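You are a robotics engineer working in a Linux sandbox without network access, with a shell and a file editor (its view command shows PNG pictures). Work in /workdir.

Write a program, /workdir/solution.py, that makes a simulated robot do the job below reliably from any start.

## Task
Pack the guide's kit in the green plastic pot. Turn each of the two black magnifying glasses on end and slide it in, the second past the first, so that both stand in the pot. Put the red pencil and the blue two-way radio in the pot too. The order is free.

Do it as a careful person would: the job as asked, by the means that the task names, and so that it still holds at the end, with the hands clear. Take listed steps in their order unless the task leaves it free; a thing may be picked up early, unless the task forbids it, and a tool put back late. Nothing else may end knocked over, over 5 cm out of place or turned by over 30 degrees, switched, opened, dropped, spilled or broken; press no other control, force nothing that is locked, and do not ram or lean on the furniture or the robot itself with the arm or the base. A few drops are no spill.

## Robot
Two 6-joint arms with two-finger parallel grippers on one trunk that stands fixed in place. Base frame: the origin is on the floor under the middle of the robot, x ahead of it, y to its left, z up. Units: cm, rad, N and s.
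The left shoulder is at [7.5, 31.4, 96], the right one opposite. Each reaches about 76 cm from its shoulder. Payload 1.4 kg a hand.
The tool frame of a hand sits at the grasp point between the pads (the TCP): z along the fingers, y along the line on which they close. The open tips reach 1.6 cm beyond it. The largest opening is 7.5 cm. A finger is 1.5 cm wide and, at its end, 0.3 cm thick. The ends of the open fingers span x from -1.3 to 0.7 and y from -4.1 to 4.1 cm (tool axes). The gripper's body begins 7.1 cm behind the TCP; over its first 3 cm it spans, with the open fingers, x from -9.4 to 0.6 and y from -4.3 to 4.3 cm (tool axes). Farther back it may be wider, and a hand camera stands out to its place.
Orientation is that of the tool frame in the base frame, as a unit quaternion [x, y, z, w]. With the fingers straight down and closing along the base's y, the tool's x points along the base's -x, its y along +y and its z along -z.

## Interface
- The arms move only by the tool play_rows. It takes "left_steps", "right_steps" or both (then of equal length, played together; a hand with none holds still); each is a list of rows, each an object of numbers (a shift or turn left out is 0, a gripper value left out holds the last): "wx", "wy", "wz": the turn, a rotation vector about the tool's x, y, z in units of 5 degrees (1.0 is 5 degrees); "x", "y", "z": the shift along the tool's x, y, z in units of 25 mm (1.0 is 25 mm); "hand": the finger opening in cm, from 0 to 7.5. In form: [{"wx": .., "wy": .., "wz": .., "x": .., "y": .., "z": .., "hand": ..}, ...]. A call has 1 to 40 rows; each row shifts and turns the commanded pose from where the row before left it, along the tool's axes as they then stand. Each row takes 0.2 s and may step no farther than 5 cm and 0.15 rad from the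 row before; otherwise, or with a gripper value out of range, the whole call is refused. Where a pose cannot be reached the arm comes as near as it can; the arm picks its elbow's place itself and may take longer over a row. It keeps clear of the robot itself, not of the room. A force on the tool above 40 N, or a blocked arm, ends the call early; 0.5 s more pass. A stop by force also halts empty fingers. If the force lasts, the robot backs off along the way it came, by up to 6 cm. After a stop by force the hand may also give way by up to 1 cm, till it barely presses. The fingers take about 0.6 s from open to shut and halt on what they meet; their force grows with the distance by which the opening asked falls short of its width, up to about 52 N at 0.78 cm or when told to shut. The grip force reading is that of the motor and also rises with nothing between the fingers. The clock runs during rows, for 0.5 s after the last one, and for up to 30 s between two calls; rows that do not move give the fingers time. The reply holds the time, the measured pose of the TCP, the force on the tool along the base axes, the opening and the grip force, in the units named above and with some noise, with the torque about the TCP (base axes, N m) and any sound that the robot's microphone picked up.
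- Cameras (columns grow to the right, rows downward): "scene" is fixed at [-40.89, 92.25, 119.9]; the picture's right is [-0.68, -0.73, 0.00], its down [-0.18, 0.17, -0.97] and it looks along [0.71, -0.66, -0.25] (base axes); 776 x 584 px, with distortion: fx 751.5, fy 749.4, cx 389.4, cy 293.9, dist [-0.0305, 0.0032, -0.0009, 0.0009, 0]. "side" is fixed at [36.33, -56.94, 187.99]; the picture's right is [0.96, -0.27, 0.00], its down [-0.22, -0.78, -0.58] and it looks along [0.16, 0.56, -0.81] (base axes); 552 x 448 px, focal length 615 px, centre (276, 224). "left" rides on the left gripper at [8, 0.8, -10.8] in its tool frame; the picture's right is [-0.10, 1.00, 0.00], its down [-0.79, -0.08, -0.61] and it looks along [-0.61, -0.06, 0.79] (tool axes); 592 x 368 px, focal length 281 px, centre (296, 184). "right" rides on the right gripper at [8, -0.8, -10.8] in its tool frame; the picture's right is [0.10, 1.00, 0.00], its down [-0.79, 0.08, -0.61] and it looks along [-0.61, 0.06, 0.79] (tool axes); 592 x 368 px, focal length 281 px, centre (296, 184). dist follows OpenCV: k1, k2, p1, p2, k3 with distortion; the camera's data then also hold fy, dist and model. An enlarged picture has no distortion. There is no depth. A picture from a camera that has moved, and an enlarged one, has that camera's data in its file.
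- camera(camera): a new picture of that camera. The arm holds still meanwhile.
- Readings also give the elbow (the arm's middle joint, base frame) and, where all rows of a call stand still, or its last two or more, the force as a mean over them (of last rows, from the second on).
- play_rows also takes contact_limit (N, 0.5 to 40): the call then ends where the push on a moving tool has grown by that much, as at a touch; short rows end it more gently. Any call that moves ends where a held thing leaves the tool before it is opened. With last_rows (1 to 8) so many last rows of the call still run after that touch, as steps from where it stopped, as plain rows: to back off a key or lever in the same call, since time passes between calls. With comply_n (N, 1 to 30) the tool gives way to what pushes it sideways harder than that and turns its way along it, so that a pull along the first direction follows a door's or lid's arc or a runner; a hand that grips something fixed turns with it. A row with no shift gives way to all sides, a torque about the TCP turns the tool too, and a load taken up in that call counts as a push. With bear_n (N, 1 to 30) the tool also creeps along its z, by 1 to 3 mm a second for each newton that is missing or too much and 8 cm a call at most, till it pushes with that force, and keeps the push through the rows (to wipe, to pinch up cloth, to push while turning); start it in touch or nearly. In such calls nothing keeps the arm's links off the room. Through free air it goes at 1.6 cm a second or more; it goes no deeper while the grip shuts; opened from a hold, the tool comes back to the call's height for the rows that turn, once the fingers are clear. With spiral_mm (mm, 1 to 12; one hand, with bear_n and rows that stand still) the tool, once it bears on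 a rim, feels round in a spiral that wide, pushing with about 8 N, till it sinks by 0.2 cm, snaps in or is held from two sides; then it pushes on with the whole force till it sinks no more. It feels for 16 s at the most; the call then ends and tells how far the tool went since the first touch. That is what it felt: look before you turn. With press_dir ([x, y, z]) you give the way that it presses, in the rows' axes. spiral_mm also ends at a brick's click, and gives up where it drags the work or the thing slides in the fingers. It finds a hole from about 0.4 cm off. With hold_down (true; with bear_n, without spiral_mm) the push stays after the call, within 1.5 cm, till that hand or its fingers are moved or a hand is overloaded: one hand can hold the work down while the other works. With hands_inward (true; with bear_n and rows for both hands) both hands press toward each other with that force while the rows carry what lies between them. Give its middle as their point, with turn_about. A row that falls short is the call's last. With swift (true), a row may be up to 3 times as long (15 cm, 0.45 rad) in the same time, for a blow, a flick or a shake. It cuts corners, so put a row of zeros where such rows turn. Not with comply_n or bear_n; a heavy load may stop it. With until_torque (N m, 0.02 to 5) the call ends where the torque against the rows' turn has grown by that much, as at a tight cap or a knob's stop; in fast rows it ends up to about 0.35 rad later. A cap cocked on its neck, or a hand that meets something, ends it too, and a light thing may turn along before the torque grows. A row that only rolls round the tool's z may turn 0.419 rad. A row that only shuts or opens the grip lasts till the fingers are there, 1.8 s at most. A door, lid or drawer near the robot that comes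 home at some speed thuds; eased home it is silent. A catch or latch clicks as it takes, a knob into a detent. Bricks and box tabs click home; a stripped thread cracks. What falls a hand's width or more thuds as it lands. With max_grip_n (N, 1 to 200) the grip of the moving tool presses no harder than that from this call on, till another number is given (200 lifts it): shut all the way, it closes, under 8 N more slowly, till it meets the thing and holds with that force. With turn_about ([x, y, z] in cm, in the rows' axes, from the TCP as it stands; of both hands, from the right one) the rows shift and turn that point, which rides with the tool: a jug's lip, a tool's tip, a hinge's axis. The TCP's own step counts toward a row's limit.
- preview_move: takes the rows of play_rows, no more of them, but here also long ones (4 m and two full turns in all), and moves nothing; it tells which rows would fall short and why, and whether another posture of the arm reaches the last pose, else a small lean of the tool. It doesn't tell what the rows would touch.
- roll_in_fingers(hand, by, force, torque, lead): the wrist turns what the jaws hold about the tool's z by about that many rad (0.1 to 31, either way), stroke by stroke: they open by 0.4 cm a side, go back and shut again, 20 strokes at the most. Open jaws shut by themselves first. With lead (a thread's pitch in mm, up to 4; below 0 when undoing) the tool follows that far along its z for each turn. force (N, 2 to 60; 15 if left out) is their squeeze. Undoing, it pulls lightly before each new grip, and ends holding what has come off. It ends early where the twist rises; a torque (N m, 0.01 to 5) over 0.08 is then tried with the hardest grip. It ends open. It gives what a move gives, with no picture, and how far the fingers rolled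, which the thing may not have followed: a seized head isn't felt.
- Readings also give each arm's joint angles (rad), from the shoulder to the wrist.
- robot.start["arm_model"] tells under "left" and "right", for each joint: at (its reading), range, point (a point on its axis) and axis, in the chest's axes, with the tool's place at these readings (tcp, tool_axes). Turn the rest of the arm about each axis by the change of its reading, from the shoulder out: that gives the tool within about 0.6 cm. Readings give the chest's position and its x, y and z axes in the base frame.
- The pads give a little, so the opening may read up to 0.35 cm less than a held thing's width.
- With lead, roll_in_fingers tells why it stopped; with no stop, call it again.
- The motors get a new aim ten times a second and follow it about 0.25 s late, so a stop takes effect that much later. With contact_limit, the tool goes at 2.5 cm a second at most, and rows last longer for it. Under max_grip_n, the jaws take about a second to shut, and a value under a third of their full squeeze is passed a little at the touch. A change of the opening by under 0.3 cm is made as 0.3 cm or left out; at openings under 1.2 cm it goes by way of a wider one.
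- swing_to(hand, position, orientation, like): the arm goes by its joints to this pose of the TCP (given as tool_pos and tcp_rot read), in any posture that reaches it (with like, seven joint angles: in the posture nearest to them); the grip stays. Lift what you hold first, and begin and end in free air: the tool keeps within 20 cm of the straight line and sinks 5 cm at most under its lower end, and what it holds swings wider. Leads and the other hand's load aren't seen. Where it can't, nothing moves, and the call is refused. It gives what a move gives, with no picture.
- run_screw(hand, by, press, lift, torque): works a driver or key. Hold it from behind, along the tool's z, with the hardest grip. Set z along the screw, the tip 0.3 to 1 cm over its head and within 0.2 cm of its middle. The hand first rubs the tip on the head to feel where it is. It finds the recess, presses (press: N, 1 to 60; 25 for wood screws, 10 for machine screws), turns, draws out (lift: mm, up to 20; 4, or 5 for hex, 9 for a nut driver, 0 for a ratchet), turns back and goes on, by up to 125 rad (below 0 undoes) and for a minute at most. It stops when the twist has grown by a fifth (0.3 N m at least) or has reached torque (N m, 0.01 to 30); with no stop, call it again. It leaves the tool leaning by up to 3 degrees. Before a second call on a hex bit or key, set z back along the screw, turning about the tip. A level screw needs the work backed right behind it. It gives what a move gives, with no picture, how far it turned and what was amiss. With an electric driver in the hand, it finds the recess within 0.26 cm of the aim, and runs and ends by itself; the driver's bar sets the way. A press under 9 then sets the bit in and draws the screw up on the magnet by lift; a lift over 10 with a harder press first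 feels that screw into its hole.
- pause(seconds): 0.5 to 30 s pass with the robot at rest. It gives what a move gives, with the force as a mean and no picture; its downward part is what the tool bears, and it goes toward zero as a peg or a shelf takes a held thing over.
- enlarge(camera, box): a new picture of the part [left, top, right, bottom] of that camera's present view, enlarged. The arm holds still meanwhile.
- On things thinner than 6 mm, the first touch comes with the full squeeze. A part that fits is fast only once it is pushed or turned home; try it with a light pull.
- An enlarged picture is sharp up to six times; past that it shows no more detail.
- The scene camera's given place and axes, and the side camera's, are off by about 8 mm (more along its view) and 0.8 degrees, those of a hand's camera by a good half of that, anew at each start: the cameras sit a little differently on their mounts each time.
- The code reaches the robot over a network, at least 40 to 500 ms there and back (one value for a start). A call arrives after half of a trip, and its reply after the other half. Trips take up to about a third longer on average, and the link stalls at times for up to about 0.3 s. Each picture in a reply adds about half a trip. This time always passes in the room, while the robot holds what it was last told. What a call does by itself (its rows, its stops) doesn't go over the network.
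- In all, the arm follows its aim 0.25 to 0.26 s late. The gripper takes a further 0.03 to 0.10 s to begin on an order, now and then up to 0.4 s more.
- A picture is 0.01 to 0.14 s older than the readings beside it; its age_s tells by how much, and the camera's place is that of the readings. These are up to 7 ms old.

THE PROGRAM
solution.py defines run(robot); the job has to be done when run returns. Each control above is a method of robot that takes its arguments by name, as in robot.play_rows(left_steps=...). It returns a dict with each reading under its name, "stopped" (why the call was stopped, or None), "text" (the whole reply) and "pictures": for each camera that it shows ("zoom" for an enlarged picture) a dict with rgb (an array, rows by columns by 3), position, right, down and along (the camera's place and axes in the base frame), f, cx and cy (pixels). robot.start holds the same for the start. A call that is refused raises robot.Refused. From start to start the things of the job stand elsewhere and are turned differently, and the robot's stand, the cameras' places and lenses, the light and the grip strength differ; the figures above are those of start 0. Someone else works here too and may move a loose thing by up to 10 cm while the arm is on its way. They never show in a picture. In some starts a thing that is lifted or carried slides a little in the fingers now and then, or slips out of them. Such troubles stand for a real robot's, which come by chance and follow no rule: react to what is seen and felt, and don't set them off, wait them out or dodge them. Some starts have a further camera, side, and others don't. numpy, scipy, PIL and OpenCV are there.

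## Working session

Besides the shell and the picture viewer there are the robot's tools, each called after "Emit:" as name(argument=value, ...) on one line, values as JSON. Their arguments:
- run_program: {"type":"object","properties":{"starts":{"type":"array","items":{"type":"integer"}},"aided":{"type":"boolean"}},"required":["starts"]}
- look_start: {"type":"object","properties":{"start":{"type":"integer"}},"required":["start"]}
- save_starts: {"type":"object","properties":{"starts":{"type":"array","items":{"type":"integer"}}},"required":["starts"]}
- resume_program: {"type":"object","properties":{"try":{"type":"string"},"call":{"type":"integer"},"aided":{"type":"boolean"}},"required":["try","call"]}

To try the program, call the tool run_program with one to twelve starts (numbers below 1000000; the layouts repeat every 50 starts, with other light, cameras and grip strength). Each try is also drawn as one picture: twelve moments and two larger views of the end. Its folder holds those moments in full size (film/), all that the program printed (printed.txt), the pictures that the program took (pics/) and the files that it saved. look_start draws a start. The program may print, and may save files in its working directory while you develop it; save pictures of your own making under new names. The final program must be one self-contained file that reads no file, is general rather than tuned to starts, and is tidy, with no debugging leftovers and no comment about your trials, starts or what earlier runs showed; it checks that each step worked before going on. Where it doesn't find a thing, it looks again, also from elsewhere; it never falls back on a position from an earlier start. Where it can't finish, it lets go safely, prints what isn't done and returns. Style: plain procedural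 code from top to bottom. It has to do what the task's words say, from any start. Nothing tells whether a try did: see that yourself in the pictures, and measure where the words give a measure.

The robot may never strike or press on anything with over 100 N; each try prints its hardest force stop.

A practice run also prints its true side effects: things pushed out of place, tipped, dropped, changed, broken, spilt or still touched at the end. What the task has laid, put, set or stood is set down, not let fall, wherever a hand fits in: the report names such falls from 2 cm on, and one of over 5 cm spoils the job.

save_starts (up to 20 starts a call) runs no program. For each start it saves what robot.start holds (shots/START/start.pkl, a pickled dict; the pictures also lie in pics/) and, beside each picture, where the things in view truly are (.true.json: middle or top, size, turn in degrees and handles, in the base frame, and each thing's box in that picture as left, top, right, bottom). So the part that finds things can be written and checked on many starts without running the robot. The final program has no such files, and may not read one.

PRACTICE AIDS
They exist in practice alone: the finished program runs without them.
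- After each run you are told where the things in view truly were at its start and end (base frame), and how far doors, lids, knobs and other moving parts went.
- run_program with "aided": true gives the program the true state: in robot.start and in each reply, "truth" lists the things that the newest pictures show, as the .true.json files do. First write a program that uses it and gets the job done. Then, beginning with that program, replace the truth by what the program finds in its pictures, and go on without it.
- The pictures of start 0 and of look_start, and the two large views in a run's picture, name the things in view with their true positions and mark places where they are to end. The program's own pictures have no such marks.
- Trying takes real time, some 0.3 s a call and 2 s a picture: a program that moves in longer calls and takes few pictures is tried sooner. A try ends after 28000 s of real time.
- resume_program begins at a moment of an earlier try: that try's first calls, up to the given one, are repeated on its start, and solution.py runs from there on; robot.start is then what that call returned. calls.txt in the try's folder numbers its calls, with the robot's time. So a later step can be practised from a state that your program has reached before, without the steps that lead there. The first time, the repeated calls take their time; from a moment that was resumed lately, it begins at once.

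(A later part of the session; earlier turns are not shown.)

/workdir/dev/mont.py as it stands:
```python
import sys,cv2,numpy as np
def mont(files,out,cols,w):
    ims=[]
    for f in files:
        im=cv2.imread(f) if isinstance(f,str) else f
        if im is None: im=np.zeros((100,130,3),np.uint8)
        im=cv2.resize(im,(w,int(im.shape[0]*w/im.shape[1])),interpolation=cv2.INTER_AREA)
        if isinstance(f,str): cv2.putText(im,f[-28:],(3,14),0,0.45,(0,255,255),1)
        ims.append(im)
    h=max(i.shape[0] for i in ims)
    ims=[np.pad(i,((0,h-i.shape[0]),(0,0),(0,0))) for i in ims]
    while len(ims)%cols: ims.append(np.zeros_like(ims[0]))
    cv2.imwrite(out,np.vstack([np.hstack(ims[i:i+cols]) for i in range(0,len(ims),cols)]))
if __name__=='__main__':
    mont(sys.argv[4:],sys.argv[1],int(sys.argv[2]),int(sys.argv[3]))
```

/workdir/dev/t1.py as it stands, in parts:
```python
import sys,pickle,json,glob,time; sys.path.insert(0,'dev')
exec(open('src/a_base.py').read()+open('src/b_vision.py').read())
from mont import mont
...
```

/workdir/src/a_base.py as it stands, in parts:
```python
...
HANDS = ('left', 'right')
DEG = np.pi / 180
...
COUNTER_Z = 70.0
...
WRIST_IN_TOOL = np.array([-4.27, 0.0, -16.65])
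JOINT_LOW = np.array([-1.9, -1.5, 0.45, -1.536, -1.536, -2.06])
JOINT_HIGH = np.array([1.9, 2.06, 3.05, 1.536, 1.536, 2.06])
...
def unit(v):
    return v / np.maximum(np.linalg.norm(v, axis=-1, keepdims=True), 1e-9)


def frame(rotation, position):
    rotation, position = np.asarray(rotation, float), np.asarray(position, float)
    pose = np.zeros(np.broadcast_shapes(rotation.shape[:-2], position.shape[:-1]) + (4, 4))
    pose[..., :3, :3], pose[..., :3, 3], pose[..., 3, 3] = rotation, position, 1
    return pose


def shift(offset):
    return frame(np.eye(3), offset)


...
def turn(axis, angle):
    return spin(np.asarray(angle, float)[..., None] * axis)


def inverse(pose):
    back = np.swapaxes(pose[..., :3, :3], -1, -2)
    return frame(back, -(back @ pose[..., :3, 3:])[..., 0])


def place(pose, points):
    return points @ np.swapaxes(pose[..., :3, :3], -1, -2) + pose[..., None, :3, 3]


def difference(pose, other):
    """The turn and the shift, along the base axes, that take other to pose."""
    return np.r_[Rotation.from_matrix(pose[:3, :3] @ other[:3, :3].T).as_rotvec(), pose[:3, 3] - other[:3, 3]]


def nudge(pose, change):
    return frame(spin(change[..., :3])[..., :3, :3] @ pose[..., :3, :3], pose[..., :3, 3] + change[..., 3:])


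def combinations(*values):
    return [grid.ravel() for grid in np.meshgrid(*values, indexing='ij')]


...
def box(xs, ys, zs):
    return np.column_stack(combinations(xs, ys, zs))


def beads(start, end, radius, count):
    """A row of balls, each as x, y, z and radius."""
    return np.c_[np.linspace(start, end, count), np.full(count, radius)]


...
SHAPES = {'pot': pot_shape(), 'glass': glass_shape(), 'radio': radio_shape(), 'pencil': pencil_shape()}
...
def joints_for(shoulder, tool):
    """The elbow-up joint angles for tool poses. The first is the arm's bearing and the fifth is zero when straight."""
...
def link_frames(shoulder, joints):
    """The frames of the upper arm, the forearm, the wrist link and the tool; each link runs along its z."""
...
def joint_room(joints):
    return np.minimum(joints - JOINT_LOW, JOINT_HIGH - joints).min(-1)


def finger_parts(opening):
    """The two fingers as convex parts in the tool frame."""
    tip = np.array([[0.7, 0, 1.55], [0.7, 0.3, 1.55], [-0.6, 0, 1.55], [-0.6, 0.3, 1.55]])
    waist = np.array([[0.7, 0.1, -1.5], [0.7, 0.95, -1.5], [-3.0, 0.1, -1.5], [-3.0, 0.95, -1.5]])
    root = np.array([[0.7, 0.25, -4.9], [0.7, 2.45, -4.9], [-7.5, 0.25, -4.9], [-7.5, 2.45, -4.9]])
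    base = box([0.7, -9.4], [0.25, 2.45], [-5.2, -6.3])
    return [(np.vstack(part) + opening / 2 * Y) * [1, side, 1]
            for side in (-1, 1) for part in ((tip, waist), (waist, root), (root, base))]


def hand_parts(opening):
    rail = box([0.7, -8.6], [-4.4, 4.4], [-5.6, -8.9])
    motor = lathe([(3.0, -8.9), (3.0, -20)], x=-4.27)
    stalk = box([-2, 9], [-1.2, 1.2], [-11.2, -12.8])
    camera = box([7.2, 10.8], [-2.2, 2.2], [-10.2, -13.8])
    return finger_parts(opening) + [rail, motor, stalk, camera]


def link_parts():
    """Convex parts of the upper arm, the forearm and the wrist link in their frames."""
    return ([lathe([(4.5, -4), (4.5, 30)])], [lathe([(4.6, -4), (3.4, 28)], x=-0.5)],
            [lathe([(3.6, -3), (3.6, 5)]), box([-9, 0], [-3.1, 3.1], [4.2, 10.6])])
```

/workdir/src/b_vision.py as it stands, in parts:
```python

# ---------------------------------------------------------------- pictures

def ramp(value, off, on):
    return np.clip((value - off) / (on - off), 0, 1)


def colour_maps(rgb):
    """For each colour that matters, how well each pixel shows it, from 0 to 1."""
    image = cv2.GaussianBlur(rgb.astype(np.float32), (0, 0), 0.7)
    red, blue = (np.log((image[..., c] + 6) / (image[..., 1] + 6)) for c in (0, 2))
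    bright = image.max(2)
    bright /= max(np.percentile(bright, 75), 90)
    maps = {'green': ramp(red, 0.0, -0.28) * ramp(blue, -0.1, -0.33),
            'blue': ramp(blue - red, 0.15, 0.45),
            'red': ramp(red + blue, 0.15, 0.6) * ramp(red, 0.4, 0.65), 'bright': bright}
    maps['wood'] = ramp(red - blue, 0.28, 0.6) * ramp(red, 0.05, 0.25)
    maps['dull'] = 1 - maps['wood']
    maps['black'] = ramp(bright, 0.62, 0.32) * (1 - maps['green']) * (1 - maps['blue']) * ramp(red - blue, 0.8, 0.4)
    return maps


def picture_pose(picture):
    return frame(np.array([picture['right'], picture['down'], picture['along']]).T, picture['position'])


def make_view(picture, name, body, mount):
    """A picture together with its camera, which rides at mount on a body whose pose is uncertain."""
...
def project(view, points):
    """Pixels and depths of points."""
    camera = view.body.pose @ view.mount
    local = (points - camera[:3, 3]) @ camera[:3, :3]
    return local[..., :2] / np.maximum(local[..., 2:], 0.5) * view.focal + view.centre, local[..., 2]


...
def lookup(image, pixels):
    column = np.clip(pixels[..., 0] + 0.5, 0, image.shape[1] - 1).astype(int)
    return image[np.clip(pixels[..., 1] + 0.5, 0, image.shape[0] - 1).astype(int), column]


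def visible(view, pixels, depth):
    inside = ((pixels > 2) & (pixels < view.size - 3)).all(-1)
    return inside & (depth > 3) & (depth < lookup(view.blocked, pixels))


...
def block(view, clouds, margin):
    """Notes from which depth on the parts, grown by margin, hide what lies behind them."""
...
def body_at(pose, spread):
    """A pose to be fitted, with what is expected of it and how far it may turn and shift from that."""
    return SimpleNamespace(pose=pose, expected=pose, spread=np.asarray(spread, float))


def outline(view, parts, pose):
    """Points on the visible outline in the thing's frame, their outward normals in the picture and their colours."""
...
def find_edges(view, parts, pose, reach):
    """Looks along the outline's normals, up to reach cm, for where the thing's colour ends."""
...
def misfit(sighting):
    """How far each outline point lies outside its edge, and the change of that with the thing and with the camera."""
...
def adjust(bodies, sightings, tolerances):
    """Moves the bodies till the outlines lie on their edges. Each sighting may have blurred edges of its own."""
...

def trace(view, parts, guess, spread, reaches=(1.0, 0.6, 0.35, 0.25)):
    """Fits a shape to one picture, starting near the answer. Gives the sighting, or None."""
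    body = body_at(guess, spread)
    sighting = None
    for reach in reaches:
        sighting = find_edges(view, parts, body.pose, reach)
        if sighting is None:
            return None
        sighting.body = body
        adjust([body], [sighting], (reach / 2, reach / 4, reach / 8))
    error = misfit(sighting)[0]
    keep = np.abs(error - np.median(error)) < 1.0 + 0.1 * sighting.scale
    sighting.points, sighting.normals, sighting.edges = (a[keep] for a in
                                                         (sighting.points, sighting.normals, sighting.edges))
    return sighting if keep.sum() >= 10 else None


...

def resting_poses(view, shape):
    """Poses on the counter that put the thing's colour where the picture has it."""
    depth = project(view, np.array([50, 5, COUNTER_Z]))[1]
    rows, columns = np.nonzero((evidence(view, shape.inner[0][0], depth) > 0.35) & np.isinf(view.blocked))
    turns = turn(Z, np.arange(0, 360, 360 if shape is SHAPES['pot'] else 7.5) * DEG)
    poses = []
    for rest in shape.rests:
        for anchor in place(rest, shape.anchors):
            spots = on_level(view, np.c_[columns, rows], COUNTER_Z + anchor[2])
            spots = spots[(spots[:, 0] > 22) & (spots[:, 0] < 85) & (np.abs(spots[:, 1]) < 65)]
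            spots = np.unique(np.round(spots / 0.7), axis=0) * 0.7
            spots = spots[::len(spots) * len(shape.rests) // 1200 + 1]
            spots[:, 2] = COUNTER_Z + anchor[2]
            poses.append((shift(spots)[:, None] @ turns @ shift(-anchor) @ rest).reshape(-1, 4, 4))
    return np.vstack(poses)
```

View /workdir/dev/m1.png

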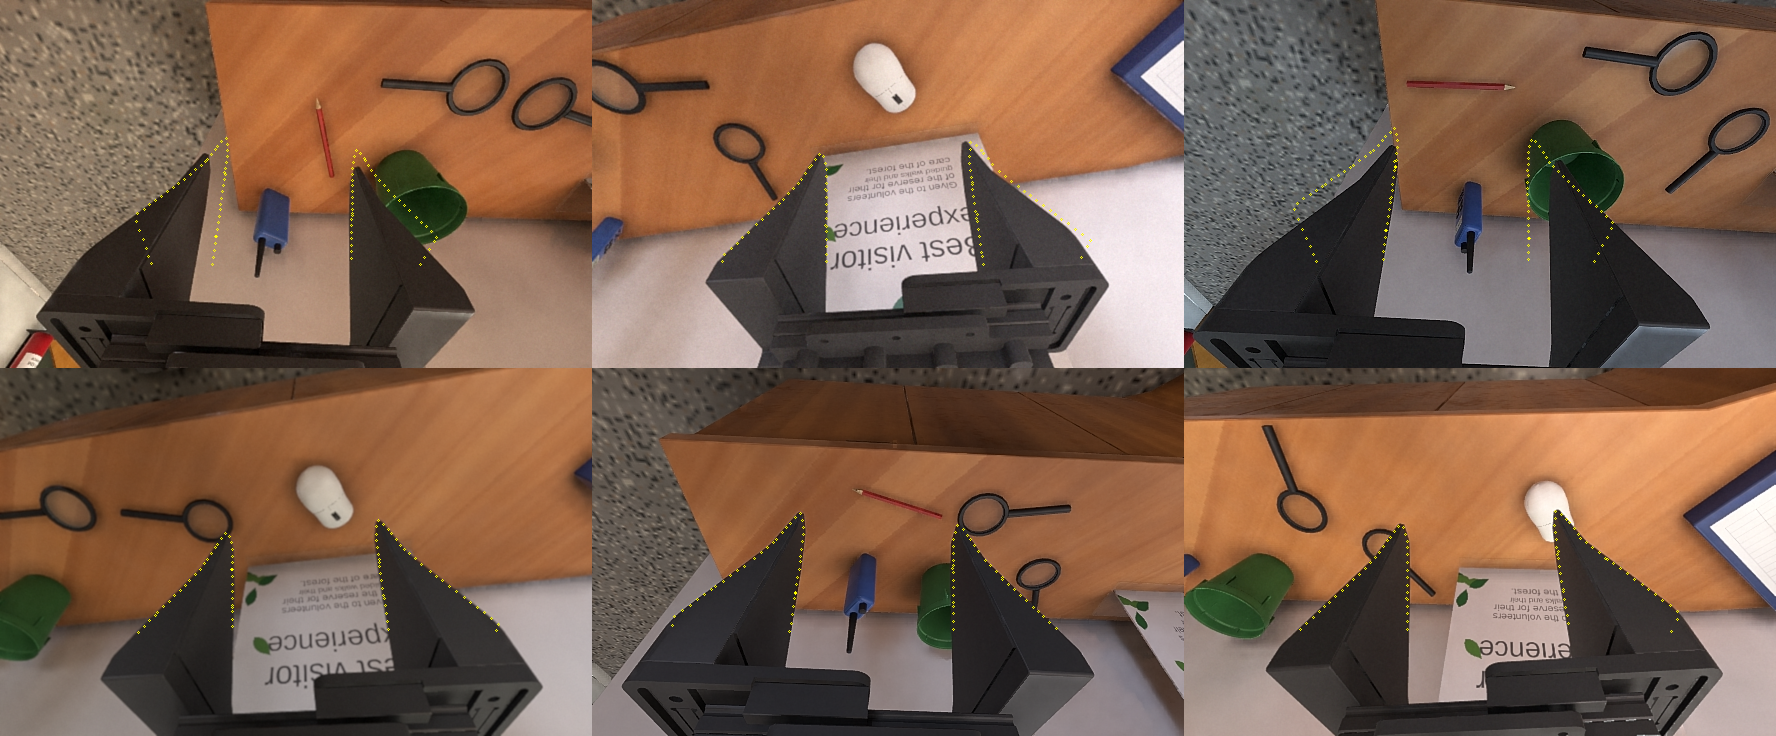

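```bash
cd /workdir
python3 - <<'E'
s=open('src/a_base.py').read()
a=s.index('def finger_parts'); b=s.index('def hand_parts')
s=s[:a]+'''def finger_parts(opening):
    """The two fingers as convex slices in the tool frame, from the tips back."""
    cuts = [box([0.7, back], opening / 2 + np.array([inner, outer]), [z]) for z, back, inner, outer in FINGER_CUTS]
    return [np.vstack(cuts[i:i + 2]) * [1, side, 1] for i in range(len(cuts) - 1) for side in (-1, 1)]


'''+s[b:]
s=s.replace("JOINT_LOW =","""FINGER_CUTS = [(1.55, -0.4, 0.0, 0.18), (0.5, -1.14, 0.0, 0.37), (-0.8, -2.3, 0.05, 0.57), (-2.2, -3.57, 0.1, 1.07),
               (-3.6, -5.3, 0.2, 1.68), (-4.9, -7.5, 0.25, 2.25), (-6.2, -9.4, 0.25, 2.45)]
JOINT_LOW =""",1)
s=s.replace("""    stalk = box([-2, 9], [-1.2, 1.2], [-11.2, -12.8])
    camera = box([7.2, 10.8], [-2.2, 2.2], [-10.2, -13.8])""","""    stalk = box([-2, 8], [-1.2, 1.2], [-11.4, -12.8])
    camera = box([7.2, 10.4], [-2.2, 2.2], [-10.4, -13.8])""")
open('src/a_base.py','w').write(s)
s=open('src/b_vision.py').read()
s=s.replace("""    maps['dull'] = 1 - maps['wood']
    maps['black'] = ramp(bright, 0.62, 0.32) * (1 - maps['green']) * (1 - maps['blue']) * ramp(red - blue, 0.8, 0.4)
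""","""    plain = (1 - maps['green']) * (1 - maps['blue'])
    maps['grey'] = ramp(bright, 0.85, 0.55) * plain * (1 - maps['wood'])
    maps['black'] = ramp(bright, 0.62, 0.32) * plain * ramp(red - blue, 0.8, 0.4)
""")
a=s.index('def trace'); b=s.index('def resting_poses')
s=s[:a]+'''def trace(views, parts, guess, spread, reaches=(1.0, 0.6, 0.35, 0.25)):
    """Fits a shape to the pictures, starting near the answer. Gives the sightings that bear it out."""
    body = body_at(guess, spread)
    sightings = []
    for reach in reaches:
        sightings = [s for s in (find_edges(view, parts, body.pose, reach) for view in views) if s is not None]
        for sighting in sightings:
            sighting.body = body
        adjust([body], sightings, (reach / 2, reach / 4, reach / 8))
    for sighting in sightings:
        error = misfit(sighting)[0]
        keep = np.abs(error - np.median(error)) < 1.0 + 0.12 * sighting.scale
        sighting.points, sighting.normals, sighting.edges = (
            sighting.points[keep], sighting.normals[keep], sighting.edges[keep])
    return [s for s in sightings if s.quality > 0.45 and s.share > 0.15 and len(s.points) >= 10]


def support(sightings):
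    return sum(s.quality ** 2 * s.share for s in sightings)


def evidence(view, colour, depth):
    """A map of where a colour shows. Of black, only what is as thin as a handle counts."""
    scale = view.focal[0] / max(depth, 10)
    image = view.maps[colour]
    if colour == 'black':
        image = cv2.morphologyEx(image, cv2.MORPH_TOPHAT, np.ones((int(2.6 * scale) + 2,) * 2, np.uint8))
    return cv2.GaussianBlur(image, (0, 0), max(0.25 * scale, 0.5))


def likeness(views, shape, poses):
    """For each pose, how well the pictures show the thing's colours at its inner points."""
    values = []
    for view in views:
        for colour, points in shape.inner:
            pixels, depth = project(view, place(poses, points))
            shown = lookup(evidence(view, colour, np.median(depth[:, 0])), pixels)
            values.append(np.where(visible(view, pixels, depth), shown, 0.25))
    return np.hstack(values).mean(1)


def best_fit(views, shape, poses, score, spread, tries):
    """Traces the likeliest few poses that differ and gives the sightings of the best."""
    marks = place(poses, shape.balls[::max(len(shape.balls) // 5, 1), :3])
    score, fits = score.copy(), [[]]
    while len(fits) <= tries and score.max() > 0.26:
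        best = score.argmax()
        fits.append(trace(views, shape.parts, poses[best], spread))
        score[np.linalg.norm(marks - marks[best], axis=2).max(1) < 1.3] = 0
    return max(fits, key=support)


def scatter(poses, pivot, spread, count):
    """Poses strewn about the given ones, turned about their point pivot."""
    change = np.random.default_rng(0).normal(size=(count, len(poses), 6)) * spread
    change[0] = 0
    return (nudge(poses @ shift(pivot), change) @ shift(-pivot)).reshape(-1, 4, 4)


def fit_near(views, shape, pose, pivot, strew, spread, count):
    """Finds a thing near the pose at which it is expected."""
    poses = scatter(pose[None], pivot, strew, count)
    score = likeness(views, shape, poses)
    poses = scatter(poses[np.argsort(-score)[:count // 60]], shape.anchors.mean(0), np.minimum(strew, FINE), 20)
    away = np.linalg.norm(place(poses, shape.anchors) - place(pose, shape.anchors), axis=2).mean(1)
    return best_fit(views, shape, poses, likeness(views, shape, poses) - 0.01 * away, spread, 2)


'''+s[b:]
s=s.replace("# ---------------------------------------------------------------- pictures\n","""# ---------------------------------------------------------------- pictures

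def spread_of(degrees, cm):
    return np.r_[np.broadcast_to(degrees, 3) * DEG, np.broadcast_to(cm, 3)]


FINE = spread_of(3, 0.35)
LOOSE = spread_of(15, 3)
RESTING = spread_of([0.4, 0.4, 30], [6, 6, 0.08])
AS_SEEN = spread_of([5, 5, 20], [3, 3, 1.2])

""")
open('src/b_vision.py','w').write(s)
E
cat > src/c_world.py <<'E'

# ---------------------------------------------------------------- what the robot knows

def read_pose(reply, hand):
    return frame(Rotation.from_quat(reply[hand + '_tcp_rot']).as_matrix(), reply[hand + '_tool_pos'])


def tool_pose(world, hand):
    """Where the tool truly is: its reading, put right by what the pictures showed."""
    return read_pose(world.now, hand) @ world.error[hand]


def opening(world, hand):
    return world.now[hand + '_grip_width']


def new_world(robot):
    start = robot.start
    world = SimpleNamespace(robot=robot, now=start, shoulder={}, aim={}, error={}, mount={}, fixed={}, room=None)
    for hand in HANDS:
        points = np.array(start['arm_model'][hand]['point']) + start['chest position']
        world.shoulder[hand] = np.array([points[0, 0], points[0, 1], points[1, 2]])
        world.aim[hand] = read_pose(start, hand)
        world.error[hand] = np.eye(4)
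        world.mount[hand] = inverse(world.aim[hand]) @ picture_pose(start['pictures'][hand])
    for name, picture in start['pictures'].items():
        if name not in HANDS:
            world.fixed[name] = SimpleNamespace(picture=picture, pose=picture_pose(picture), spread=spread_of(0.6, 0.7))
    names = {'pot': 'pot', 'radio': 'radio', 'pencil': 'pencil', 'first glass': 'glass', 'second glass': 'glass'}
    world.things = [SimpleNamespace(name=name, kind=kind, shape=SHAPES[kind], pose=None, state='counter', hand=None)
                    for name, kind in names.items()]
    world.pot = world.things[0]
    return world


def robot_parts(world, hand):
    links = link_frames(world.shoulder[hand], joints_for(world.shoulder[hand], read_pose(world.now, hand)))
    clouds = [place(link, part) for link, parts in zip(links, link_parts()) for part in parts]
    return clouds, [place(tool_pose(world, hand), part) for part in hand_parts(opening(world, hand))]


def view_from(world, name, picture):
    if name in HANDS:
        body = body_at(tool_pose(world, name), spread_of(2.5, 0.6))
        view = make_view(picture, name, body, world.mount[name])
        view.read = read_pose(world.now, name)
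    else:
        view = make_view(picture, name, body_at(world.fixed[name].pose, world.fixed[name].spread), np.eye(4))
    for hand in HANDS:
        links, parts = robot_parts(world, hand)
        if hand == name:
            block(view, parts[:-3], 0.25 if world.room else 1.0)
        else:
            block(view, links + parts, 1.2 if name in HANDS else 0.6)
    return view


def take_view(world, name, focus=None):
    """A new picture; a fixed camera's is enlarged to the points in focus. Gives None if these are out of its sight."""
    if name in HANDS or focus is None:
        return view_from(world, name, world.robot.camera(camera=name)['pictures'][name])
    picture = world.fixed[name].picture
    local = place(inverse(world.fixed[name].pose), focus)
    pixels = local[:, :2] / local[:, 2:] * picture['f'] + [picture['cx'], picture['cy']]
    size = picture['rgb'].shape[1::-1]
    low, high = np.clip(pixels.min(0), 0, size).astype(int), np.clip(pixels.max(0), 0, size).astype(int)
    if (high - low).min() < 40:
        return None
    reply = world.robot.enlarge(camera=name, box=[*low.tolist(), *high.tolist()])
    return view_from(world, name, reply['pictures']['zoom'])


def settled(shape, pose):
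    """The nearest pose in which the thing rests on the counter."""
    rest = max(shape.rests, key=lambda r: r[2, :3] @ pose[2, :3])
    swing = pose[:3, :3] @ rest[:3, :3].T
    level = turn(Z, np.arctan2(swing[1, 0] - swing[0, 1], swing[0, 0] + swing[1, 1])) @ rest
    middle = shape.balls[:, :3].mean(0, keepdims=True)
    offset = (place(pose, middle) - place(level, middle))[0]
    return shift([offset[0], offset[1], COUNTER_Z]) @ level


def balls_of(thing, pose=None):
    return np.c_[place(thing.pose if pose is None else pose, thing.shape.balls[:, :3]), thing.shape.balls[:, 3]]


def middle_of(thing, pose=None):
    return balls_of(thing, pose)[:, :3].mean(0)


def search_counter(thing, views):
    """Finds a thing anywhere on the counter, by choice where it last was, and gives its sightings."""
    shape, lead = thing.shape, []
    for view in views:
        poses = resting_poses(view, shape)
        if not len(poses):
            continue
        score = likeness([view], shape, poses)
        if thing.pose is not None:
            away = np.linalg.norm(place(poses, shape.balls[:, :3].mean(0, keepdims=True))[:, 0] - middle_of(thing), axis=1)
            score -= 0.01 * away + (away > 14)
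        found = best_fit([view], shape, poses, score, AS_SEEN, 4 if thing.kind == 'radio' else 2)
        lead = max(lead, found, key=support)
        if support(lead) > 0.75:
            break
    if support(lead) < 0.3:
        return []
    pose = settled(shape, lead[0].body.pose)
    sightings = list(lead)
    for view in views:
        if view is not lead[0].view:
            sightings += fit_near([view], shape, pose, shape.anchors.mean(0), spread_of([0, 0, 5], [2.5, 2.5, 0]),
                                  AS_SEEN, 1500)
    return sightings


def in_sight(thing, views):
    return any(outline(view, thing.shape.parts, thing.pose)[3] > 0.7 for view in views)


def locate(world, views):
    """Finds the things on the counter and fits them and the cameras to all pictures at once."""
    sightings, bodies = [], {}
    for thing in sorted((t for t in world.things if t.state == 'counter'), key=lambda t: t.pose is None):
        found = search_counter(thing, views)
        if not found and thing.pose is not None and in_sight(thing, views):
            thing.pose = None
            found = search_counter(thing, views)
        if found:
            bodies[thing.name] = body_at(settled(thing.shape, found[0].body.pose), RESTING)
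        for sighting in found:
            block(sighting.view, [place(sighting.body.pose, cloud) for _, cloud in thing.shape.parts
                                  if thing.kind != 'pot'], 0.15)
            sighting.body = bodies[thing.name]
        sightings += found
    cameras = list({id(view.body): view.body for view in views}.values())
    adjust(cameras + list(bodies.values()), sightings, (20, 5, 2, 1, 0.4, 0.2, 0.1))
    sightings = [s for s in sightings if s.error < 2.5]
    adjust(cameras + list(bodies.values()), sightings, (0.1, 0.05))
    for thing in world.things:
        thing.sightings = [s for s in sightings if s.body is bodies.get(thing.name)]
        if thing.sightings:
            thing.pose = bodies[thing.name].pose
    for view in views:
        if view.name in HANDS and any(s.view is view for s in sightings):
            world.error[view.name] = inverse(view.read) @ view.body.pose
    return sightings


def calibrate_mount(world, hand, pictures):
    """Finds where the hand's camera sits on its mount, from the outline of the open fingers in its pictures."""
    views = [make_view(picture, hand, body_at(np.eye(4), FINE), world.mount[hand]) for picture in pictures]
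    parts = [('grey', part) for part in finger_parts(opening(world, hand))[:-2]]
    for view in views:
        view.blocked[int(0.75 * view.size[1]):] = 0
    along = world.mount[hand][:3, 2]
    fits = [trace(views, parts, shift(depth * along), spread_of(0.1, 1.0), (1.4, 0.8, 0.4, 0.2)) for depth in (-1, 0, 1)]
    best = max(fits, key=support)
    if best:
        world.mount[hand] = inverse(best[0].body.pose) @ world.mount[hand]


def map_room(world, views):
    """Maps the bare counter, the wall behind it, and what else stands there, from the hands' pictures."""
    xs, ys = np.arange(20.0, 100), np.arange(-65.0, 85)
    cells = box(xs, ys, [COUNTER_Z]).reshape(len(xs), len(ys), 3)
    seen, wood, light = (np.zeros(cells.shape[:2]) for _ in range(3))
    for view in views:
        block(view, [place(t.pose, cloud) for t in world.things if t.pose is not None for _, cloud in t.shape.parts], 0.8)
        pixels, depth = project(view, cells)
        shown = visible(view, pixels, depth) & (lookup(view.blocked, pixels) == np.inf)
        wooden = shown & (lookup(view.maps['wood'], pixels) > 0.5)
        bright = lookup(view.maps['bright'], pixels)
        seen += shown
        wood += wooden
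        if wooden.any():
            light += wooden & (bright > 0.68 * np.percentile(bright[wooden], 70))
    bare, other = (seen > 0) & (wood >= 0.4 * seen), (seen > 0) & (wood < 0.4 * seen)
    rows = bare.sum(0) > 12
    work = rows & (np.abs(ys) < 45)
    back = np.flatnonzero(bare[:, work].sum(1) > 0.4 * np.maximum((seen > 0)[:, work].sum(1), 10))[-1]
    front = np.flatnonzero(light[:, work].sum(1) > 0.5 * np.maximum(seen[:, work].sum(1), 10))[0]
    first = np.flatnonzero(rows)[0]
    counter = np.zeros_like(bare)
    counter[front + 1:back + 1, first + 1:] = True
    other[back + 1:] = True
    other[:front + 3] = other[:, :first + 4] = False
    tall = cv2.morphologyEx(other.astype(np.uint8), cv2.MORPH_OPEN, np.ones((13, 13), np.uint8)) > 0
    low = cv2.morphologyEx((other & ~tall).astype(np.uint8), cv2.MORPH_OPEN, np.ones((3, 3), np.uint8)) > 0
    tall[back:] = low[back - 2:] = False
    shell = tall & (cv2.erode(tall.astype(np.uint8), np.ones((3, 3), np.uint8)) == 0)
    points = [cells[shell] + z * Z for z in np.arange(0, 48, 1.5)] + [cells[low] + z * Z for z in (1, 2.5, 4)]
    free = (counter & ~tall & ~low).astype(np.uint8)
    world.room = SimpleNamespace(wall=xs[back] + 0.5, front=xs[front], points=np.vstack(points), corner=cells[0, 0, :2],
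                                 inset=cv2.distanceTransform(free, cv2.DIST_L2, 3))


def inset(world, points):
    """How far within the free part of the counter these points lie, seen from above."""
    return lookup(world.room.inset, (points[..., :2] - world.room.corner)[..., ::-1])

E
cat > dev/lib.py <<'E'
import sys,pickle,json,glob,time
exec(''.join(open(f).read() for f in sorted(glob.glob('/workdir/src/*.py'))),globals())
sys.path.insert(0,'/workdir/dev')
from mont import mont
np.set_printoptions(precision=2,suppress=True,linewidth=170)
KIND={'coloured pencil':'pencil','magnifying glass':'glass','plastic plant pot':'pot','two-way radio':'radio'}
CENTRE={'pencil':[0,0,6.275],'glass':[0,0,9.15],'pot':[0,0,6],'radio':[0,0,9.25]}
def truth_of(s):
    th={}
    for f in glob.glob(f'/workdir/shots/{s}/pics/*.true.json'):
        for t in json.load(open(f))['things']: th[(t['name'],tuple(t['centre']))]=t
    return list(th.values())
def draw(view,items):
    im=view.rgb[:,:,::-1].copy()
    b=view.blocked; view.blocked=np.full_like(b,np.inf)
    for kind,pose in items:
        if pose is None: continue
        for q in project(view,place(pose,outline(view,SHAPES[kind].parts,pose)[0]))[0]: cv2.circle(im,tuple(np.round(q).astype(int)),0,(0,255,255),1)
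    view.blocked=b
    return im
E
cat > dev/t2.py <<'E'
exec(open('/workdir/dev/lib.py').read())
D=[];bad=[]
for s in map(int,sys.argv[1:]):
    st=pickle.load(open(f'shots/{s}/start.pkl','rb')); t0=time.time()
    w=new_world(SimpleNamespace(start=st))
    for h in HANDS: calibrate_mount(w,h,[st['pictures'][h]])
    views=[view_from(w,n,p) for n,p in st['pictures'].items()]
    S=locate(w,views); tr=truth_of(s); o=''
    for t in w.things:
        if t.pose is None: o+=f' {t.kind} NONE'; continue
        c=place(t.pose,np.array([CENTRE[t.kind]]))[0]
        e=min((c-np.array(x['centre']) for x in tr if KIND.get(x['name'])==t.kind),key=np.linalg.norm)
        o+=f" {t.kind[:3]}{e[0]:5.1f}{e[1]:5.1f} n{len(t.sightings)} q{min([x.quality for x in t.sightings]+[1]):.2f}"
    d=[difference(tool_pose(w,h),read_pose(st,h)) for h in HANDS]; D+=d
    map_room(w,[v for v in views if v.name in HANDS])
    print(s,o,'|',(d[0][:3]/DEG).round(1),(d[1][:3]/DEG).round(1),w.room.front,w.room.wall,f'{time.time()-t0:.1f}s',flush=True)
D=np.array(D); D[:,:3]/=DEG; print(D.mean(0),D.std(0))
E
python3 dev/t2.py $(seq 0 24)
```

```text
0  pot  1.1 -0.3 n2 q0.94 rad  1.2 -0.4 n3 q0.82 pen  1.4 -0.3 n4 q0.97 gla  1.0 -0.1 n4 q0.97 gla  0.9 -0.3 n2 q0.98 | [-3.8  2.2  2.3] [-0.1  0.8  0.6] 39.0 78.5 2.9s
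1  pot  0.6 -0.4 n4 q0.74 rad  0.6 -0.5 n3 q0.56 pen  0.9 -0.2 n3 q0.97 gla  0.6  0.5 n4 q0.96 gla  0.3  0.3 n4 q0.92 | [-1.   0.3 -1. ] [-0.4 -4.1  0.1] 29.0 67.5 3.4s
2  pot  0.3  1.0 n3 q0.91 rad  0.5  0.7 n2 q0.89 pen  0.3  0.5 n3 q0.97 gla -0.1  1.1 n4 q0.96 gla  0.0  0.6 n4 q0.95 | [-0.5  1.9 -2. ] [ 0.7 -1.3  1.2] 28.0 66.5 2.9s
3  pot  0.5  0.4 n2 q0.86 rad  0.4 -0.0 n2 q0.77 pen -0.5  0.3 n4 q0.97 gla  0.3  0.8 n4 q0.98 gla  0.1  0.6 n4 q0.94 | [0.5 0.2 0.3] [-2.  -0.3 -2.6] 34.0 72.5 3.0s
4  pot  0.6  0.3 n3 q0.94 rad  1.1  0.2 n2 q0.54 pen -0.1 -0.1 n4 q0.98 gla  0.5  0.4 n4 q0.75 gla  0.6  0.6 n4 q0.94 | [ 2.4 -2.6 -4.6] [ 0.2  1.9 -0.3] 25.0 67.5 3.0s
5  pot  0.5  1.0 n3 q0.69 rad  0.6  0.7 n3 q0.81 pen -0.2  0.7 n2 q0.97 gla  0.1  1.0 n4 q0.94 gla  0.2  1.2 n4 q0.94 | [-1.8 -1.5 -0.2] [-2.7 -0.2 -4.1] 33.0 72.5 3.2s
6  pot  0.5 -0.1 n4 q0.60 rad  0.4 -0.2 n2 q0.73 pen  0.0 -0.1 n3 q1.00 gla  0.1  0.2 n4 q0.90 gla  0.2  0.3 n2 q0.91 | [-0.2  3.2 -1.9] [ 1.9 -2.1 -0.2] 33.0 70.5 2.9s
7  pot  0.4 -0.2 n3 q0.91 rad  0.5 -0.6 n2 q0.85 pen  0.5 -0.6 n3 q0.97 gla  0.1 -0.2 n4 q0.94 gla  0.1  0.2 n4 q0.99 | [ 4.   4.8 -1. ] [ 2.4 -2.7 -0.4] 34.0 69.5 2.6s
8  pot  0.6 -0.1 n2 q0.78 rad  0.5 -0.2 n4 q0.68 pen  0.6 -0.9 n4 q0.97 gla  0.5  0.2 n4 q0.96 gla  0.2 -0.1 n4 q0.94 | [ 1.1 -1.9  1.1] [-1.8  2.3 -1.5] 33.0 71.5 3.2s
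9  pot -0.6 -0.5 n3 q0.45 rad -0.8  0.2 n1 q0.65 pen -0.7 -0.9 n4 q1.00 gla -0.7 -0.5 n3 q0.82 gla -0.7 -0.6 n4 q0.96 | [-2.2  3.   1.4] [-0.5 -1.5 -0.3] 33.0 67.5 3.0s
10  pot  0.0  0.7 n2 q0.91 rad  4.2 10.5 n1 q0.88 pen -0.5  0.8 n4 q1.00 gla -0.2  0.8 n4 q0.94 gla -0.1  1.2 n4 q0.63 | [-3.  -0.3  0.2] [-0.8 -1.9 -3.4] 38.0 76.5 3.3s
11  pot  0.6  0.3 n4 q0.83 rad  0.8  0.0 n3 q0.80 pen  0.6  0.1 n3 q1.00 gla  0.3  0.6 n4 q0.97 gla  0.3  0.2 n4 q0.94 | [ 0.5 -1.5  1.4] [-0.  -3.7 -0.6] 38.0 77.5 3.1s
12  pot -0.1  0.2 n4 q0.84 rad -0.0 -0.0 n4 q0.71 pen  0.3 -0.1 n4 q0.97 gla -0.3 -0.0 n4 q0.89 gla -0.4  0.3 n4 q0.80 | [-1.6 -0.1 -3.1] [ 0.9 -0.3  0.1] 33.0 69.5 3.5s
13  pot  0.4  0.1 n4 q0.87 rad  0.2 -0.1 n3 q0.76 pen -0.5  0.2 n3 q0.96 gla  0.1  0.4 n4 q0.94 gla  0.1  0.3 n4 q0.94 | [ 0.4 -5.   0.8] [-1.8  0.8 -2.5] 27.0 66.5 3.7s
14  pot  0.1  1.2 n3 q0.93 rad  2.3 -5.7 n1 q0.74 pen -0.0  1.1 n4 q1.00 gla -0.1  1.3 n4 q0.87 gla -0.1  1.1 n4 q0.94 | [ 2.2  0.9 -0.5] [-1.6  2.4  3.7] 33.0 70.5 2.5s
15  pot  0.4  0.3 n3 q0.88 rad  0.3  0.2 n2 q0.75 pen  0.2 -0.4 n3 q0.97 gla  0.4  0.6 n2 q0.98 gla  0.2  0.4 n4 q0.97 | [-1.7  2.8  5.3] [-0.9  1.4  0.5] 33.0 62.5 2.7s
16  pot -0.0  0.2 n4 q0.84 rad -0.1  0.1 n3 q0.74 pen -0.4  0.5 n3 q0.97 gla -0.2  0.3 n4 q0.84 gla -0.1  0.8 n4 q0.98 | [-2.6  1.5  0.6] [ 1.5 -0.9 -0.1] 38.0 76.5 2.7s
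17  pot -0.4  0.2 n2 q0.96 rad  0.9  0.5 n3 q0.50 pen -0.4 -0.6 n2 q1.00 gla -0.3  0.4 n4 q0.81 gla -0.1  0.3 n4 q0.96 | [-4.3  1.9 -0.4] [ 0.6 -1.4  1.1] 38.0 70.5 3.9s
18  pot  0.5  1.0 n2 q0.61 rad  2.0  8.0 n2 q0.49 pen  0.1  0.8 n3 q1.00 gla  0.2  1.0 n4 q0.97 gla  0.5  1.1 n4 q0.91 | [-0.2 -0.1  2. ] [-1.7 -0.2 -2.4] 38.0 72.5 3.3s
19  pot  0.5 -0.1 n2 q0.92 radio NONE pen  0.4 -0.1 n4 q0.99 gla  0.4  0.4 n4 q0.98 gla  0.2  0.2 n4 q0.97 | [ 0.1 -0.  -1.3] [-0.9  0.3 -0.8] 33.0 72.5 3.0s
20  pot  0.5  0.3 n2 q0.88 rad  3.0-10.0 n1 q0.82 pen -0.4 -0.1 n4 q0.92 gla  0.3  0.9 n4 q0.97 gla  0.2  0.6 n4 q0.97 | [-0.9 -2.1 -3.1] [-2.7  1.7 -1. ] 39.0 78.5 3.3s
21  pot -0.2 -0.9 n3 q0.93 rad -0.4 -8.6 n1 q0.67 pen -0.5 -0.9 n4 q0.79 gla -0.4 -0.5 n4 q0.74 gla -0.1 -0.6 n2 q0.99 | [ 1.3 -4.7  0.2] [-0.6 -0.3  1.8] 26.0 70.5 3.7s
22  pot  0.1 -0.1 n3 q0.66 rad  0.0 -0.2 n3 q0.61 pen -0.0 -0.1 n3 q1.00 gla -0.0  0.4 n4 q0.84 gla  0.3  0.5 n3 q0.74 | [-4.3  0.3  5.7] [-0.3 -3.5 -1.9] 28.0 65.5 3.0s
23  pot  0.5  0.8 n2 q0.91 rad  0.5  0.4 n4 q0.71 pen  0.3  0.2 n4 q0.97 gla  0.3  0.9 n4 q0.97 gla  0.2  0.8 n4 q0.93 | [ 1.  -3.6  2.5] [-3.5  0.5 -0.3] 34.0 72.5 3.4s
24  pot  0.1  0.4 n2 q0.96 rad -0.1  0.1 n4 q0.66 pen -0.8 -0.0 n2 q1.00 gla -0.1  0.7 n3 q0.96 gla -0.3  0.4 n4 q0.87 | [-1.9  1.  -0.9] [ 0.5 -0.7  0.1] 38.0 75.5 3.3s
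[-0.61 -0.24 -0.19 -0.13  0.17  0.59] [1.79 2.14 2.05 0.39 0.7  0.47]
```

```bash
cd /workdir
cat > src/d_plan.py <<'E'

# ---------------------------------------------------------------- clearance and paths

def pointing(bearing, dip):
    """A tool orientation: the fingers point along the bearing, dip below the level, and close on a level line."""
    return turn(Z, bearing) @ turn(Y, np.pi / 2 + np.asarray(dip))


def hand_balls(gap):
    balls = [beads([-2, 0, -12.1], [6.5, 0, -12.1], 0.8, 5), [[8.8, 0, -12.1, 1.9]],
             beads([-4.3, 0, -10], [-4.3, 0, -18], 3.1, 4)]
    balls += [beads([-1.0, y, -7.4], [-7.2, y, -7.4], 1.9, 3) for y in (-2.7, 0, 2.7)]
    for z, back, inner, outer in FINGER_CUTS:
        radius = max((outer - inner) / 2, 0.2)
        for y in (gap + inner + outer) / 2 * np.array([-1, 1]):
            balls.append(beads([0.7 - radius, y, z], [back + radius, y, z], radius, int((0.7 - back) / 1.6) + 2))
    return np.vstack(balls)


def arm_balls(shoulder, tools, gap):
    """The centres of the balls that make up an arm and its hand at these tool poses, and their radii."""
    _, fore, link, _ = link_frames(shoulder, joints_for(shoulder, tools))
    groups = [(tools, hand_balls(gap)), (fore, beads(0 * Z, FOREARM * Z, 4.0, 6)),
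              (link, np.array([[0, 0, 2.5, 3.6], [-3.5, 0, 7.4, 3.3], [-6.3, 0, 7.4, 3.3]]))]
    return (np.concatenate([place(pose, balls[:, :3]) for pose, balls in groups], -2),
            np.concatenate([balls[:, 3] for _, balls in groups]))


def obstacles(world, without=(), arm=None):
    """What has to be kept clear of, as search trees over ball centres, each with its radii."""
    groups = [np.c_[world.room.points, np.full(len(world.room.points), 1.0)]]
    groups += [balls_of(t) for t in world.things if t.pose is not None and t not in without and t.state != 'held']
    trees = [np.vstack(groups)]
    if arm is not None:
        centres, radii = arm_balls(world.shoulder[arm], tool_pose(world, arm), opening(world, arm))
        trees.append(np.c_[centres, radii + 1.5])
    return [(cKDTree(balls[:, :3]), np.r_[balls[:, 3], 0]) for balls in trees]


def gaps(world, around, centres, radii):
    """For each ball, the room between it and the obstacles, the wall and the robot's own stand."""
    room = np.minimum(world.room.wall - 0.7 - centres[..., 0], np.maximum(centres[..., 0] - 14, centres[..., 2] - 93))
    for tree, sizes in around:
        distance, nearest = tree.query(centres, distance_upper_bound=10)
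        room = np.minimum(room, distance - sizes[nearest])
    return room - radii


def clearance(world, around, hand, tools, gap):
    """The least room round the arm at each tool pose, allowing for the doubt in the tool's orientation."""
    centres, radii = arm_balls(world.shoulder[hand], tools, gap)
    lever = np.linalg.norm(centres - tools[..., None, :3, 3], axis=-1)
    above = np.where(lever > 5.5, centres[..., 2] - radii - COUNTER_Z, np.inf)
    return (np.minimum(gaps(world, around, centres, radii), above) - 0.04 * np.minimum(lever, 20)).min(-1)


def load_clearance(world, around, shape, poses):
    centres = place(poses, shape.balls[:, :3])
    above = centres[..., 2] - shape.balls[:, 3] - COUNTER_Z
    return np.minimum(gaps(world, around, centres, shape.balls[:, 3]), above).min(-1)


def risk(world, around, hand, tools, gap):
    """For each sequence of tool poses, a cost that grows as the joints' ends or obstacles come near."""
    slack = joint_room(joints_for(world.shoulder[hand], tools)).min(-1)
    room = np.full(slack.shape, -1.0)
    usable = slack > 0.03
    if usable.any():
        room[usable] = clearance(world, around, hand, tools[usable], gap).min(-1)
    return np.where(room > 0.05, 0.06 / np.clip(slack, 0.03, 0.3) + 0.5 / np.clip(room, 0.1, 2.0), np.inf)


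def other_hand(hand):
    return HANDS[hand == 'left']


def held_by(world, hand):
    return next((t for t in world.things if t.state == 'held' and t.hand == hand), None)


def plan_path(world, hand, goal):
    """A clear path of tool poses to the goal, as low and direct as may be, with the load kept over the counter."""
    shoulder, load, gap = world.shoulder[hand], held_by(world, hand), opening(world, hand)
    start = tool_pose(world, hand)
    ends = np.array([start, goal])
    first, last = joints_for(shoulder, ends)
    share = np.linspace(0, 1, 33)[:, None]
    timings = np.array([share, ramp(share, 0, 0.65), ramp(share, 0.35, 1)])
    turns = link_frames(shoulder, first + (last - first) * timings)[3]
    turns[:, 0], turns[:, -1] = start, goal
    up, back, side, timing = combinations([0, 3, 6, 10, 15, 21], [0, 4, 9, 16], [0, -8, 8], [0, 1, 2])
    out = unit((start[:3, 3] + goal[:3, 3] - 2 * shoulder) * [1, 1, 0])
    detour = up[:, None] * Z - back[:, None] * out + side[:, None] * np.cross(Z, out)
    line = start[:3, 3] + (goal[:3, 3] - start[:3, 3]) * ramp(share, 0.08, 0.92)
    paths = frame(turns[timing, :, :3, :3], line + detour[:, None] * ramp(np.abs(share - 0.5), 0.5, 0.25))
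    joints = joints_for(shoulder, paths)
    cost = up + 0.7 * back + 0.6 * np.abs(side) + (timing > 0)
    if load is not None:
        middles = place(paths @ load.in_hand, load.shape.balls[:, :3].mean(0, keepdims=True))[:, :, 0]
        cost = cost + 3 * np.maximum(world.room.front + 7 - middles[..., 0].min(1), 0)
    smooth = np.abs(np.diff(joints, axis=1)).max((1, 2)) < 0.45
    usable = smooth & (joint_room(joints).min(1) > min(joint_room(joints[0, [0, -1]]).min(), 0.06) - 0.03)
    around = obstacles(world, arm=other_hand(hand))
    best, best_lack = None, np.inf
    for path in paths[usable][np.argsort(cost[usable])]:
        room = clearance(world, around, hand, path, gap)
        if load is not None:
            room = np.minimum(room, load_clearance(world, around, load.shape, path @ load.in_hand) - 0.5)
        wanted = np.minimum(np.minimum(room[0] + 10 * share[:, 0], room[-1] + 10 * share[::-1, 0]) - 0.3, 2.0)
        lack = (wanted - room).max()
        if lack <= 0:
            return path
        if lack < best_lack and (room > np.minimum(wanted, 0.3) - 0.3).all():
            best, best_lack = path, lack
    return best

E
cat > src/e_move.py <<'E'

# ---------------------------------------------------------------- moving

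class Setback(Exception):
    """A step did not go as meant; the robot looks again and tries anew."""


def rows_through(start, poses, stride):
    rows = []
    for pose in poses:
        change = difference(pose, start)
        count = int(max(np.linalg.norm(change[3:]) / stride, np.linalg.norm(change[:3]) / (0.045 * stride))) + 1
        for _ in range(count):
            local = change.reshape(2, 3) @ start[:3, :3] / count / [[5 * DEG], [2.5]]
            rows.append(dict(zip(('wx', 'wy', 'wz', 'x', 'y', 'z'), local.ravel().tolist())))
            start = nudge(start, change / count)
    return rows


def play(world, hand, rows, **options):
    for first in range(0, len(rows), 40):
        world.now = world.robot.play_rows(**{hand + '_steps': rows[first:first + 40]}, **options)
        if world.now['stopped']:
            world.aim[hand] = read_pose(world.now, hand)
            raise Setback(f"the {hand} hand was stopped: {world.now['stopped']}")


def command(world, hand, aims, stride=2.5):
    rows = rows_through(world.aim[hand], aims, stride)
    world.aim[hand] = aims[-1]
    play(world, hand, rows)


def follow(world, hand, path, stride=2.5):
    """Moves the true tool through free air along the path."""
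    command(world, hand, np.asarray(path) @ inverse(world.error[hand]), stride)
    lag = difference(world.aim[hand], read_pose(world.now, hand))
    if np.linalg.norm(lag[3:]) > 1.0 or np.linalg.norm(lag[:3]) > 2.5 * DEG:
        world.aim[hand] = read_pose(world.now, hand)


def settle(world, hand, goal, tolerance=0.25):
    """Works off what the soft joints fall short of the goal."""
    for _ in range(4):
        short = difference(goal, tool_pose(world, hand))
        if np.linalg.norm(short[3:]) < tolerance and np.linalg.norm(short[:3]) < tolerance * 4 * DEG:
            return
        command(world, hand, [nudge(world.aim[hand], 0.8 * np.clip(short, -2, 2))])


def travel(world, hand, goal):
    path = plan_path(world, hand, goal)
    if path is None:
        raise Setback(f'no clear way for the {hand} hand')
    change = difference(goal, path[0])
    far = np.linalg.norm(change[3:]) + 20 * np.linalg.norm(change[:3]) + np.ptp(path[:, 2, 3])
    follow(world, hand, path[1:] if far > 30 else path[4::4], 2.0 if held_by(world, hand) else 3.0)


def set_grip(world, hand, gap):
    if abs(opening(world, hand) - gap) > 0.3:
        play(world, hand, [{'hand': float(gap)}])

E
cat > dev/wrap.py <<'E'


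# ---- dev wrapper
import pickle as _pk, time as _tm, traceback as _tb
_run = run
class _Rec:
    def __init__(s, r): s.r = r; s.Refused = r.Refused; s.start = r.start; s.log = [('start', {}, s._strip(r.start))]
    def _strip(s, o): return {**o, 'pictures': {c: {k: v for k, v in p.items() if k != 'rgb'} for c, p in o['pictures'].items()}}
    def __getattr__(s, n):
        def f(**k):
            try: o = getattr(s.r, n)(**k)
            except s.Refused as e:
                s.log.append((n, k, str(e))); raise
            s.log.append((n, k, s._strip(o))); return o
        return f
def run(robot):
    global DBG
    np.set_printoptions(precision=2, suppress=True, linewidth=170)
    r = DBG = _Rec(robot); t = _tm.time(); c = _tm.process_time()
    try: _run(r)
    finally:
        _pk.dump(r.log, open('calls.pkl', 'wb')); print('real', round(_tm.time() - t), 'cpu', round(_tm.process_time() - c))
E
cat > dev/build.py <<'E'
import sys,glob,re
s=''.join(open(f).read() for f in sorted(glob.glob('/workdir/src/*.py')))
if len(sys.argv)>1:
    s=re.sub(r'(?m)^(\s*)#D ',r'\1',s)
    for f in sys.argv[2:]: s+='\n'+open(f).read()
    s+=open('/workdir/dev/wrap.py').read()
else:
    s=re.sub(r'(?m)^\s*#D .*\n','',s).rstrip()+'\n'
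compile(s,'solution.py','exec')
open('/workdir/solution.py','w').write(s); print(len(s.splitlines()),'lines')
E
cat >> dev/lib.py <<'E'
class Done(Exception): pass
def load_run(d):
    log=pickle.load(open(d+'/calls.pkl','rb'))
    def get(i):
        o=log[i][2]
        if isinstance(o,str): return o
        o=dict(o); o['pictures']={c:{**p,'rgb':cv2.imread(f'{d}/pics/{i:03d}_{c}.png')[:,:,::-1].copy()} for c,p in o['pictures'].items()}
        return o
    return log,get
class Replay:
    class Refused(Exception): pass
    def __init__(s,d,upto=10**9): s.log,s.get=load_run(d); s.start=s.get(0); s.i=0; s.upto=upto
    def __getattr__(s,n):
        def f(**k):
            s.i+=1
            if s.i>=len(s.log) or s.i>s.upto: raise Done('end')
            if s.log[s.i][0]!=n: raise Done(f'diverged at {s.i}: {n} vs {s.log[s.i][0]}')
            o=s.get(s.i)
            if isinstance(o,str): raise s.Refused(o)
            return o
        return f
E
cat > dev/m_survey.py <<'E'
def run(robot):
    w=new_world(robot)
    for n in w.fixed: robot.camera(camera=n)
    for ys in ((40,-8),(12,-28)):
        for h,y in zip(HANDS[::-1],ys[::-1]):
            follow(w,h,[shift([29,y,105])@pointing(0,76*DEG)])
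        for n in HANDS+tuple(w.fixed): robot.camera(camera=n)
E
python3 dev/build.py dbg dev/m_survey.py
```

```text
892 lines
```

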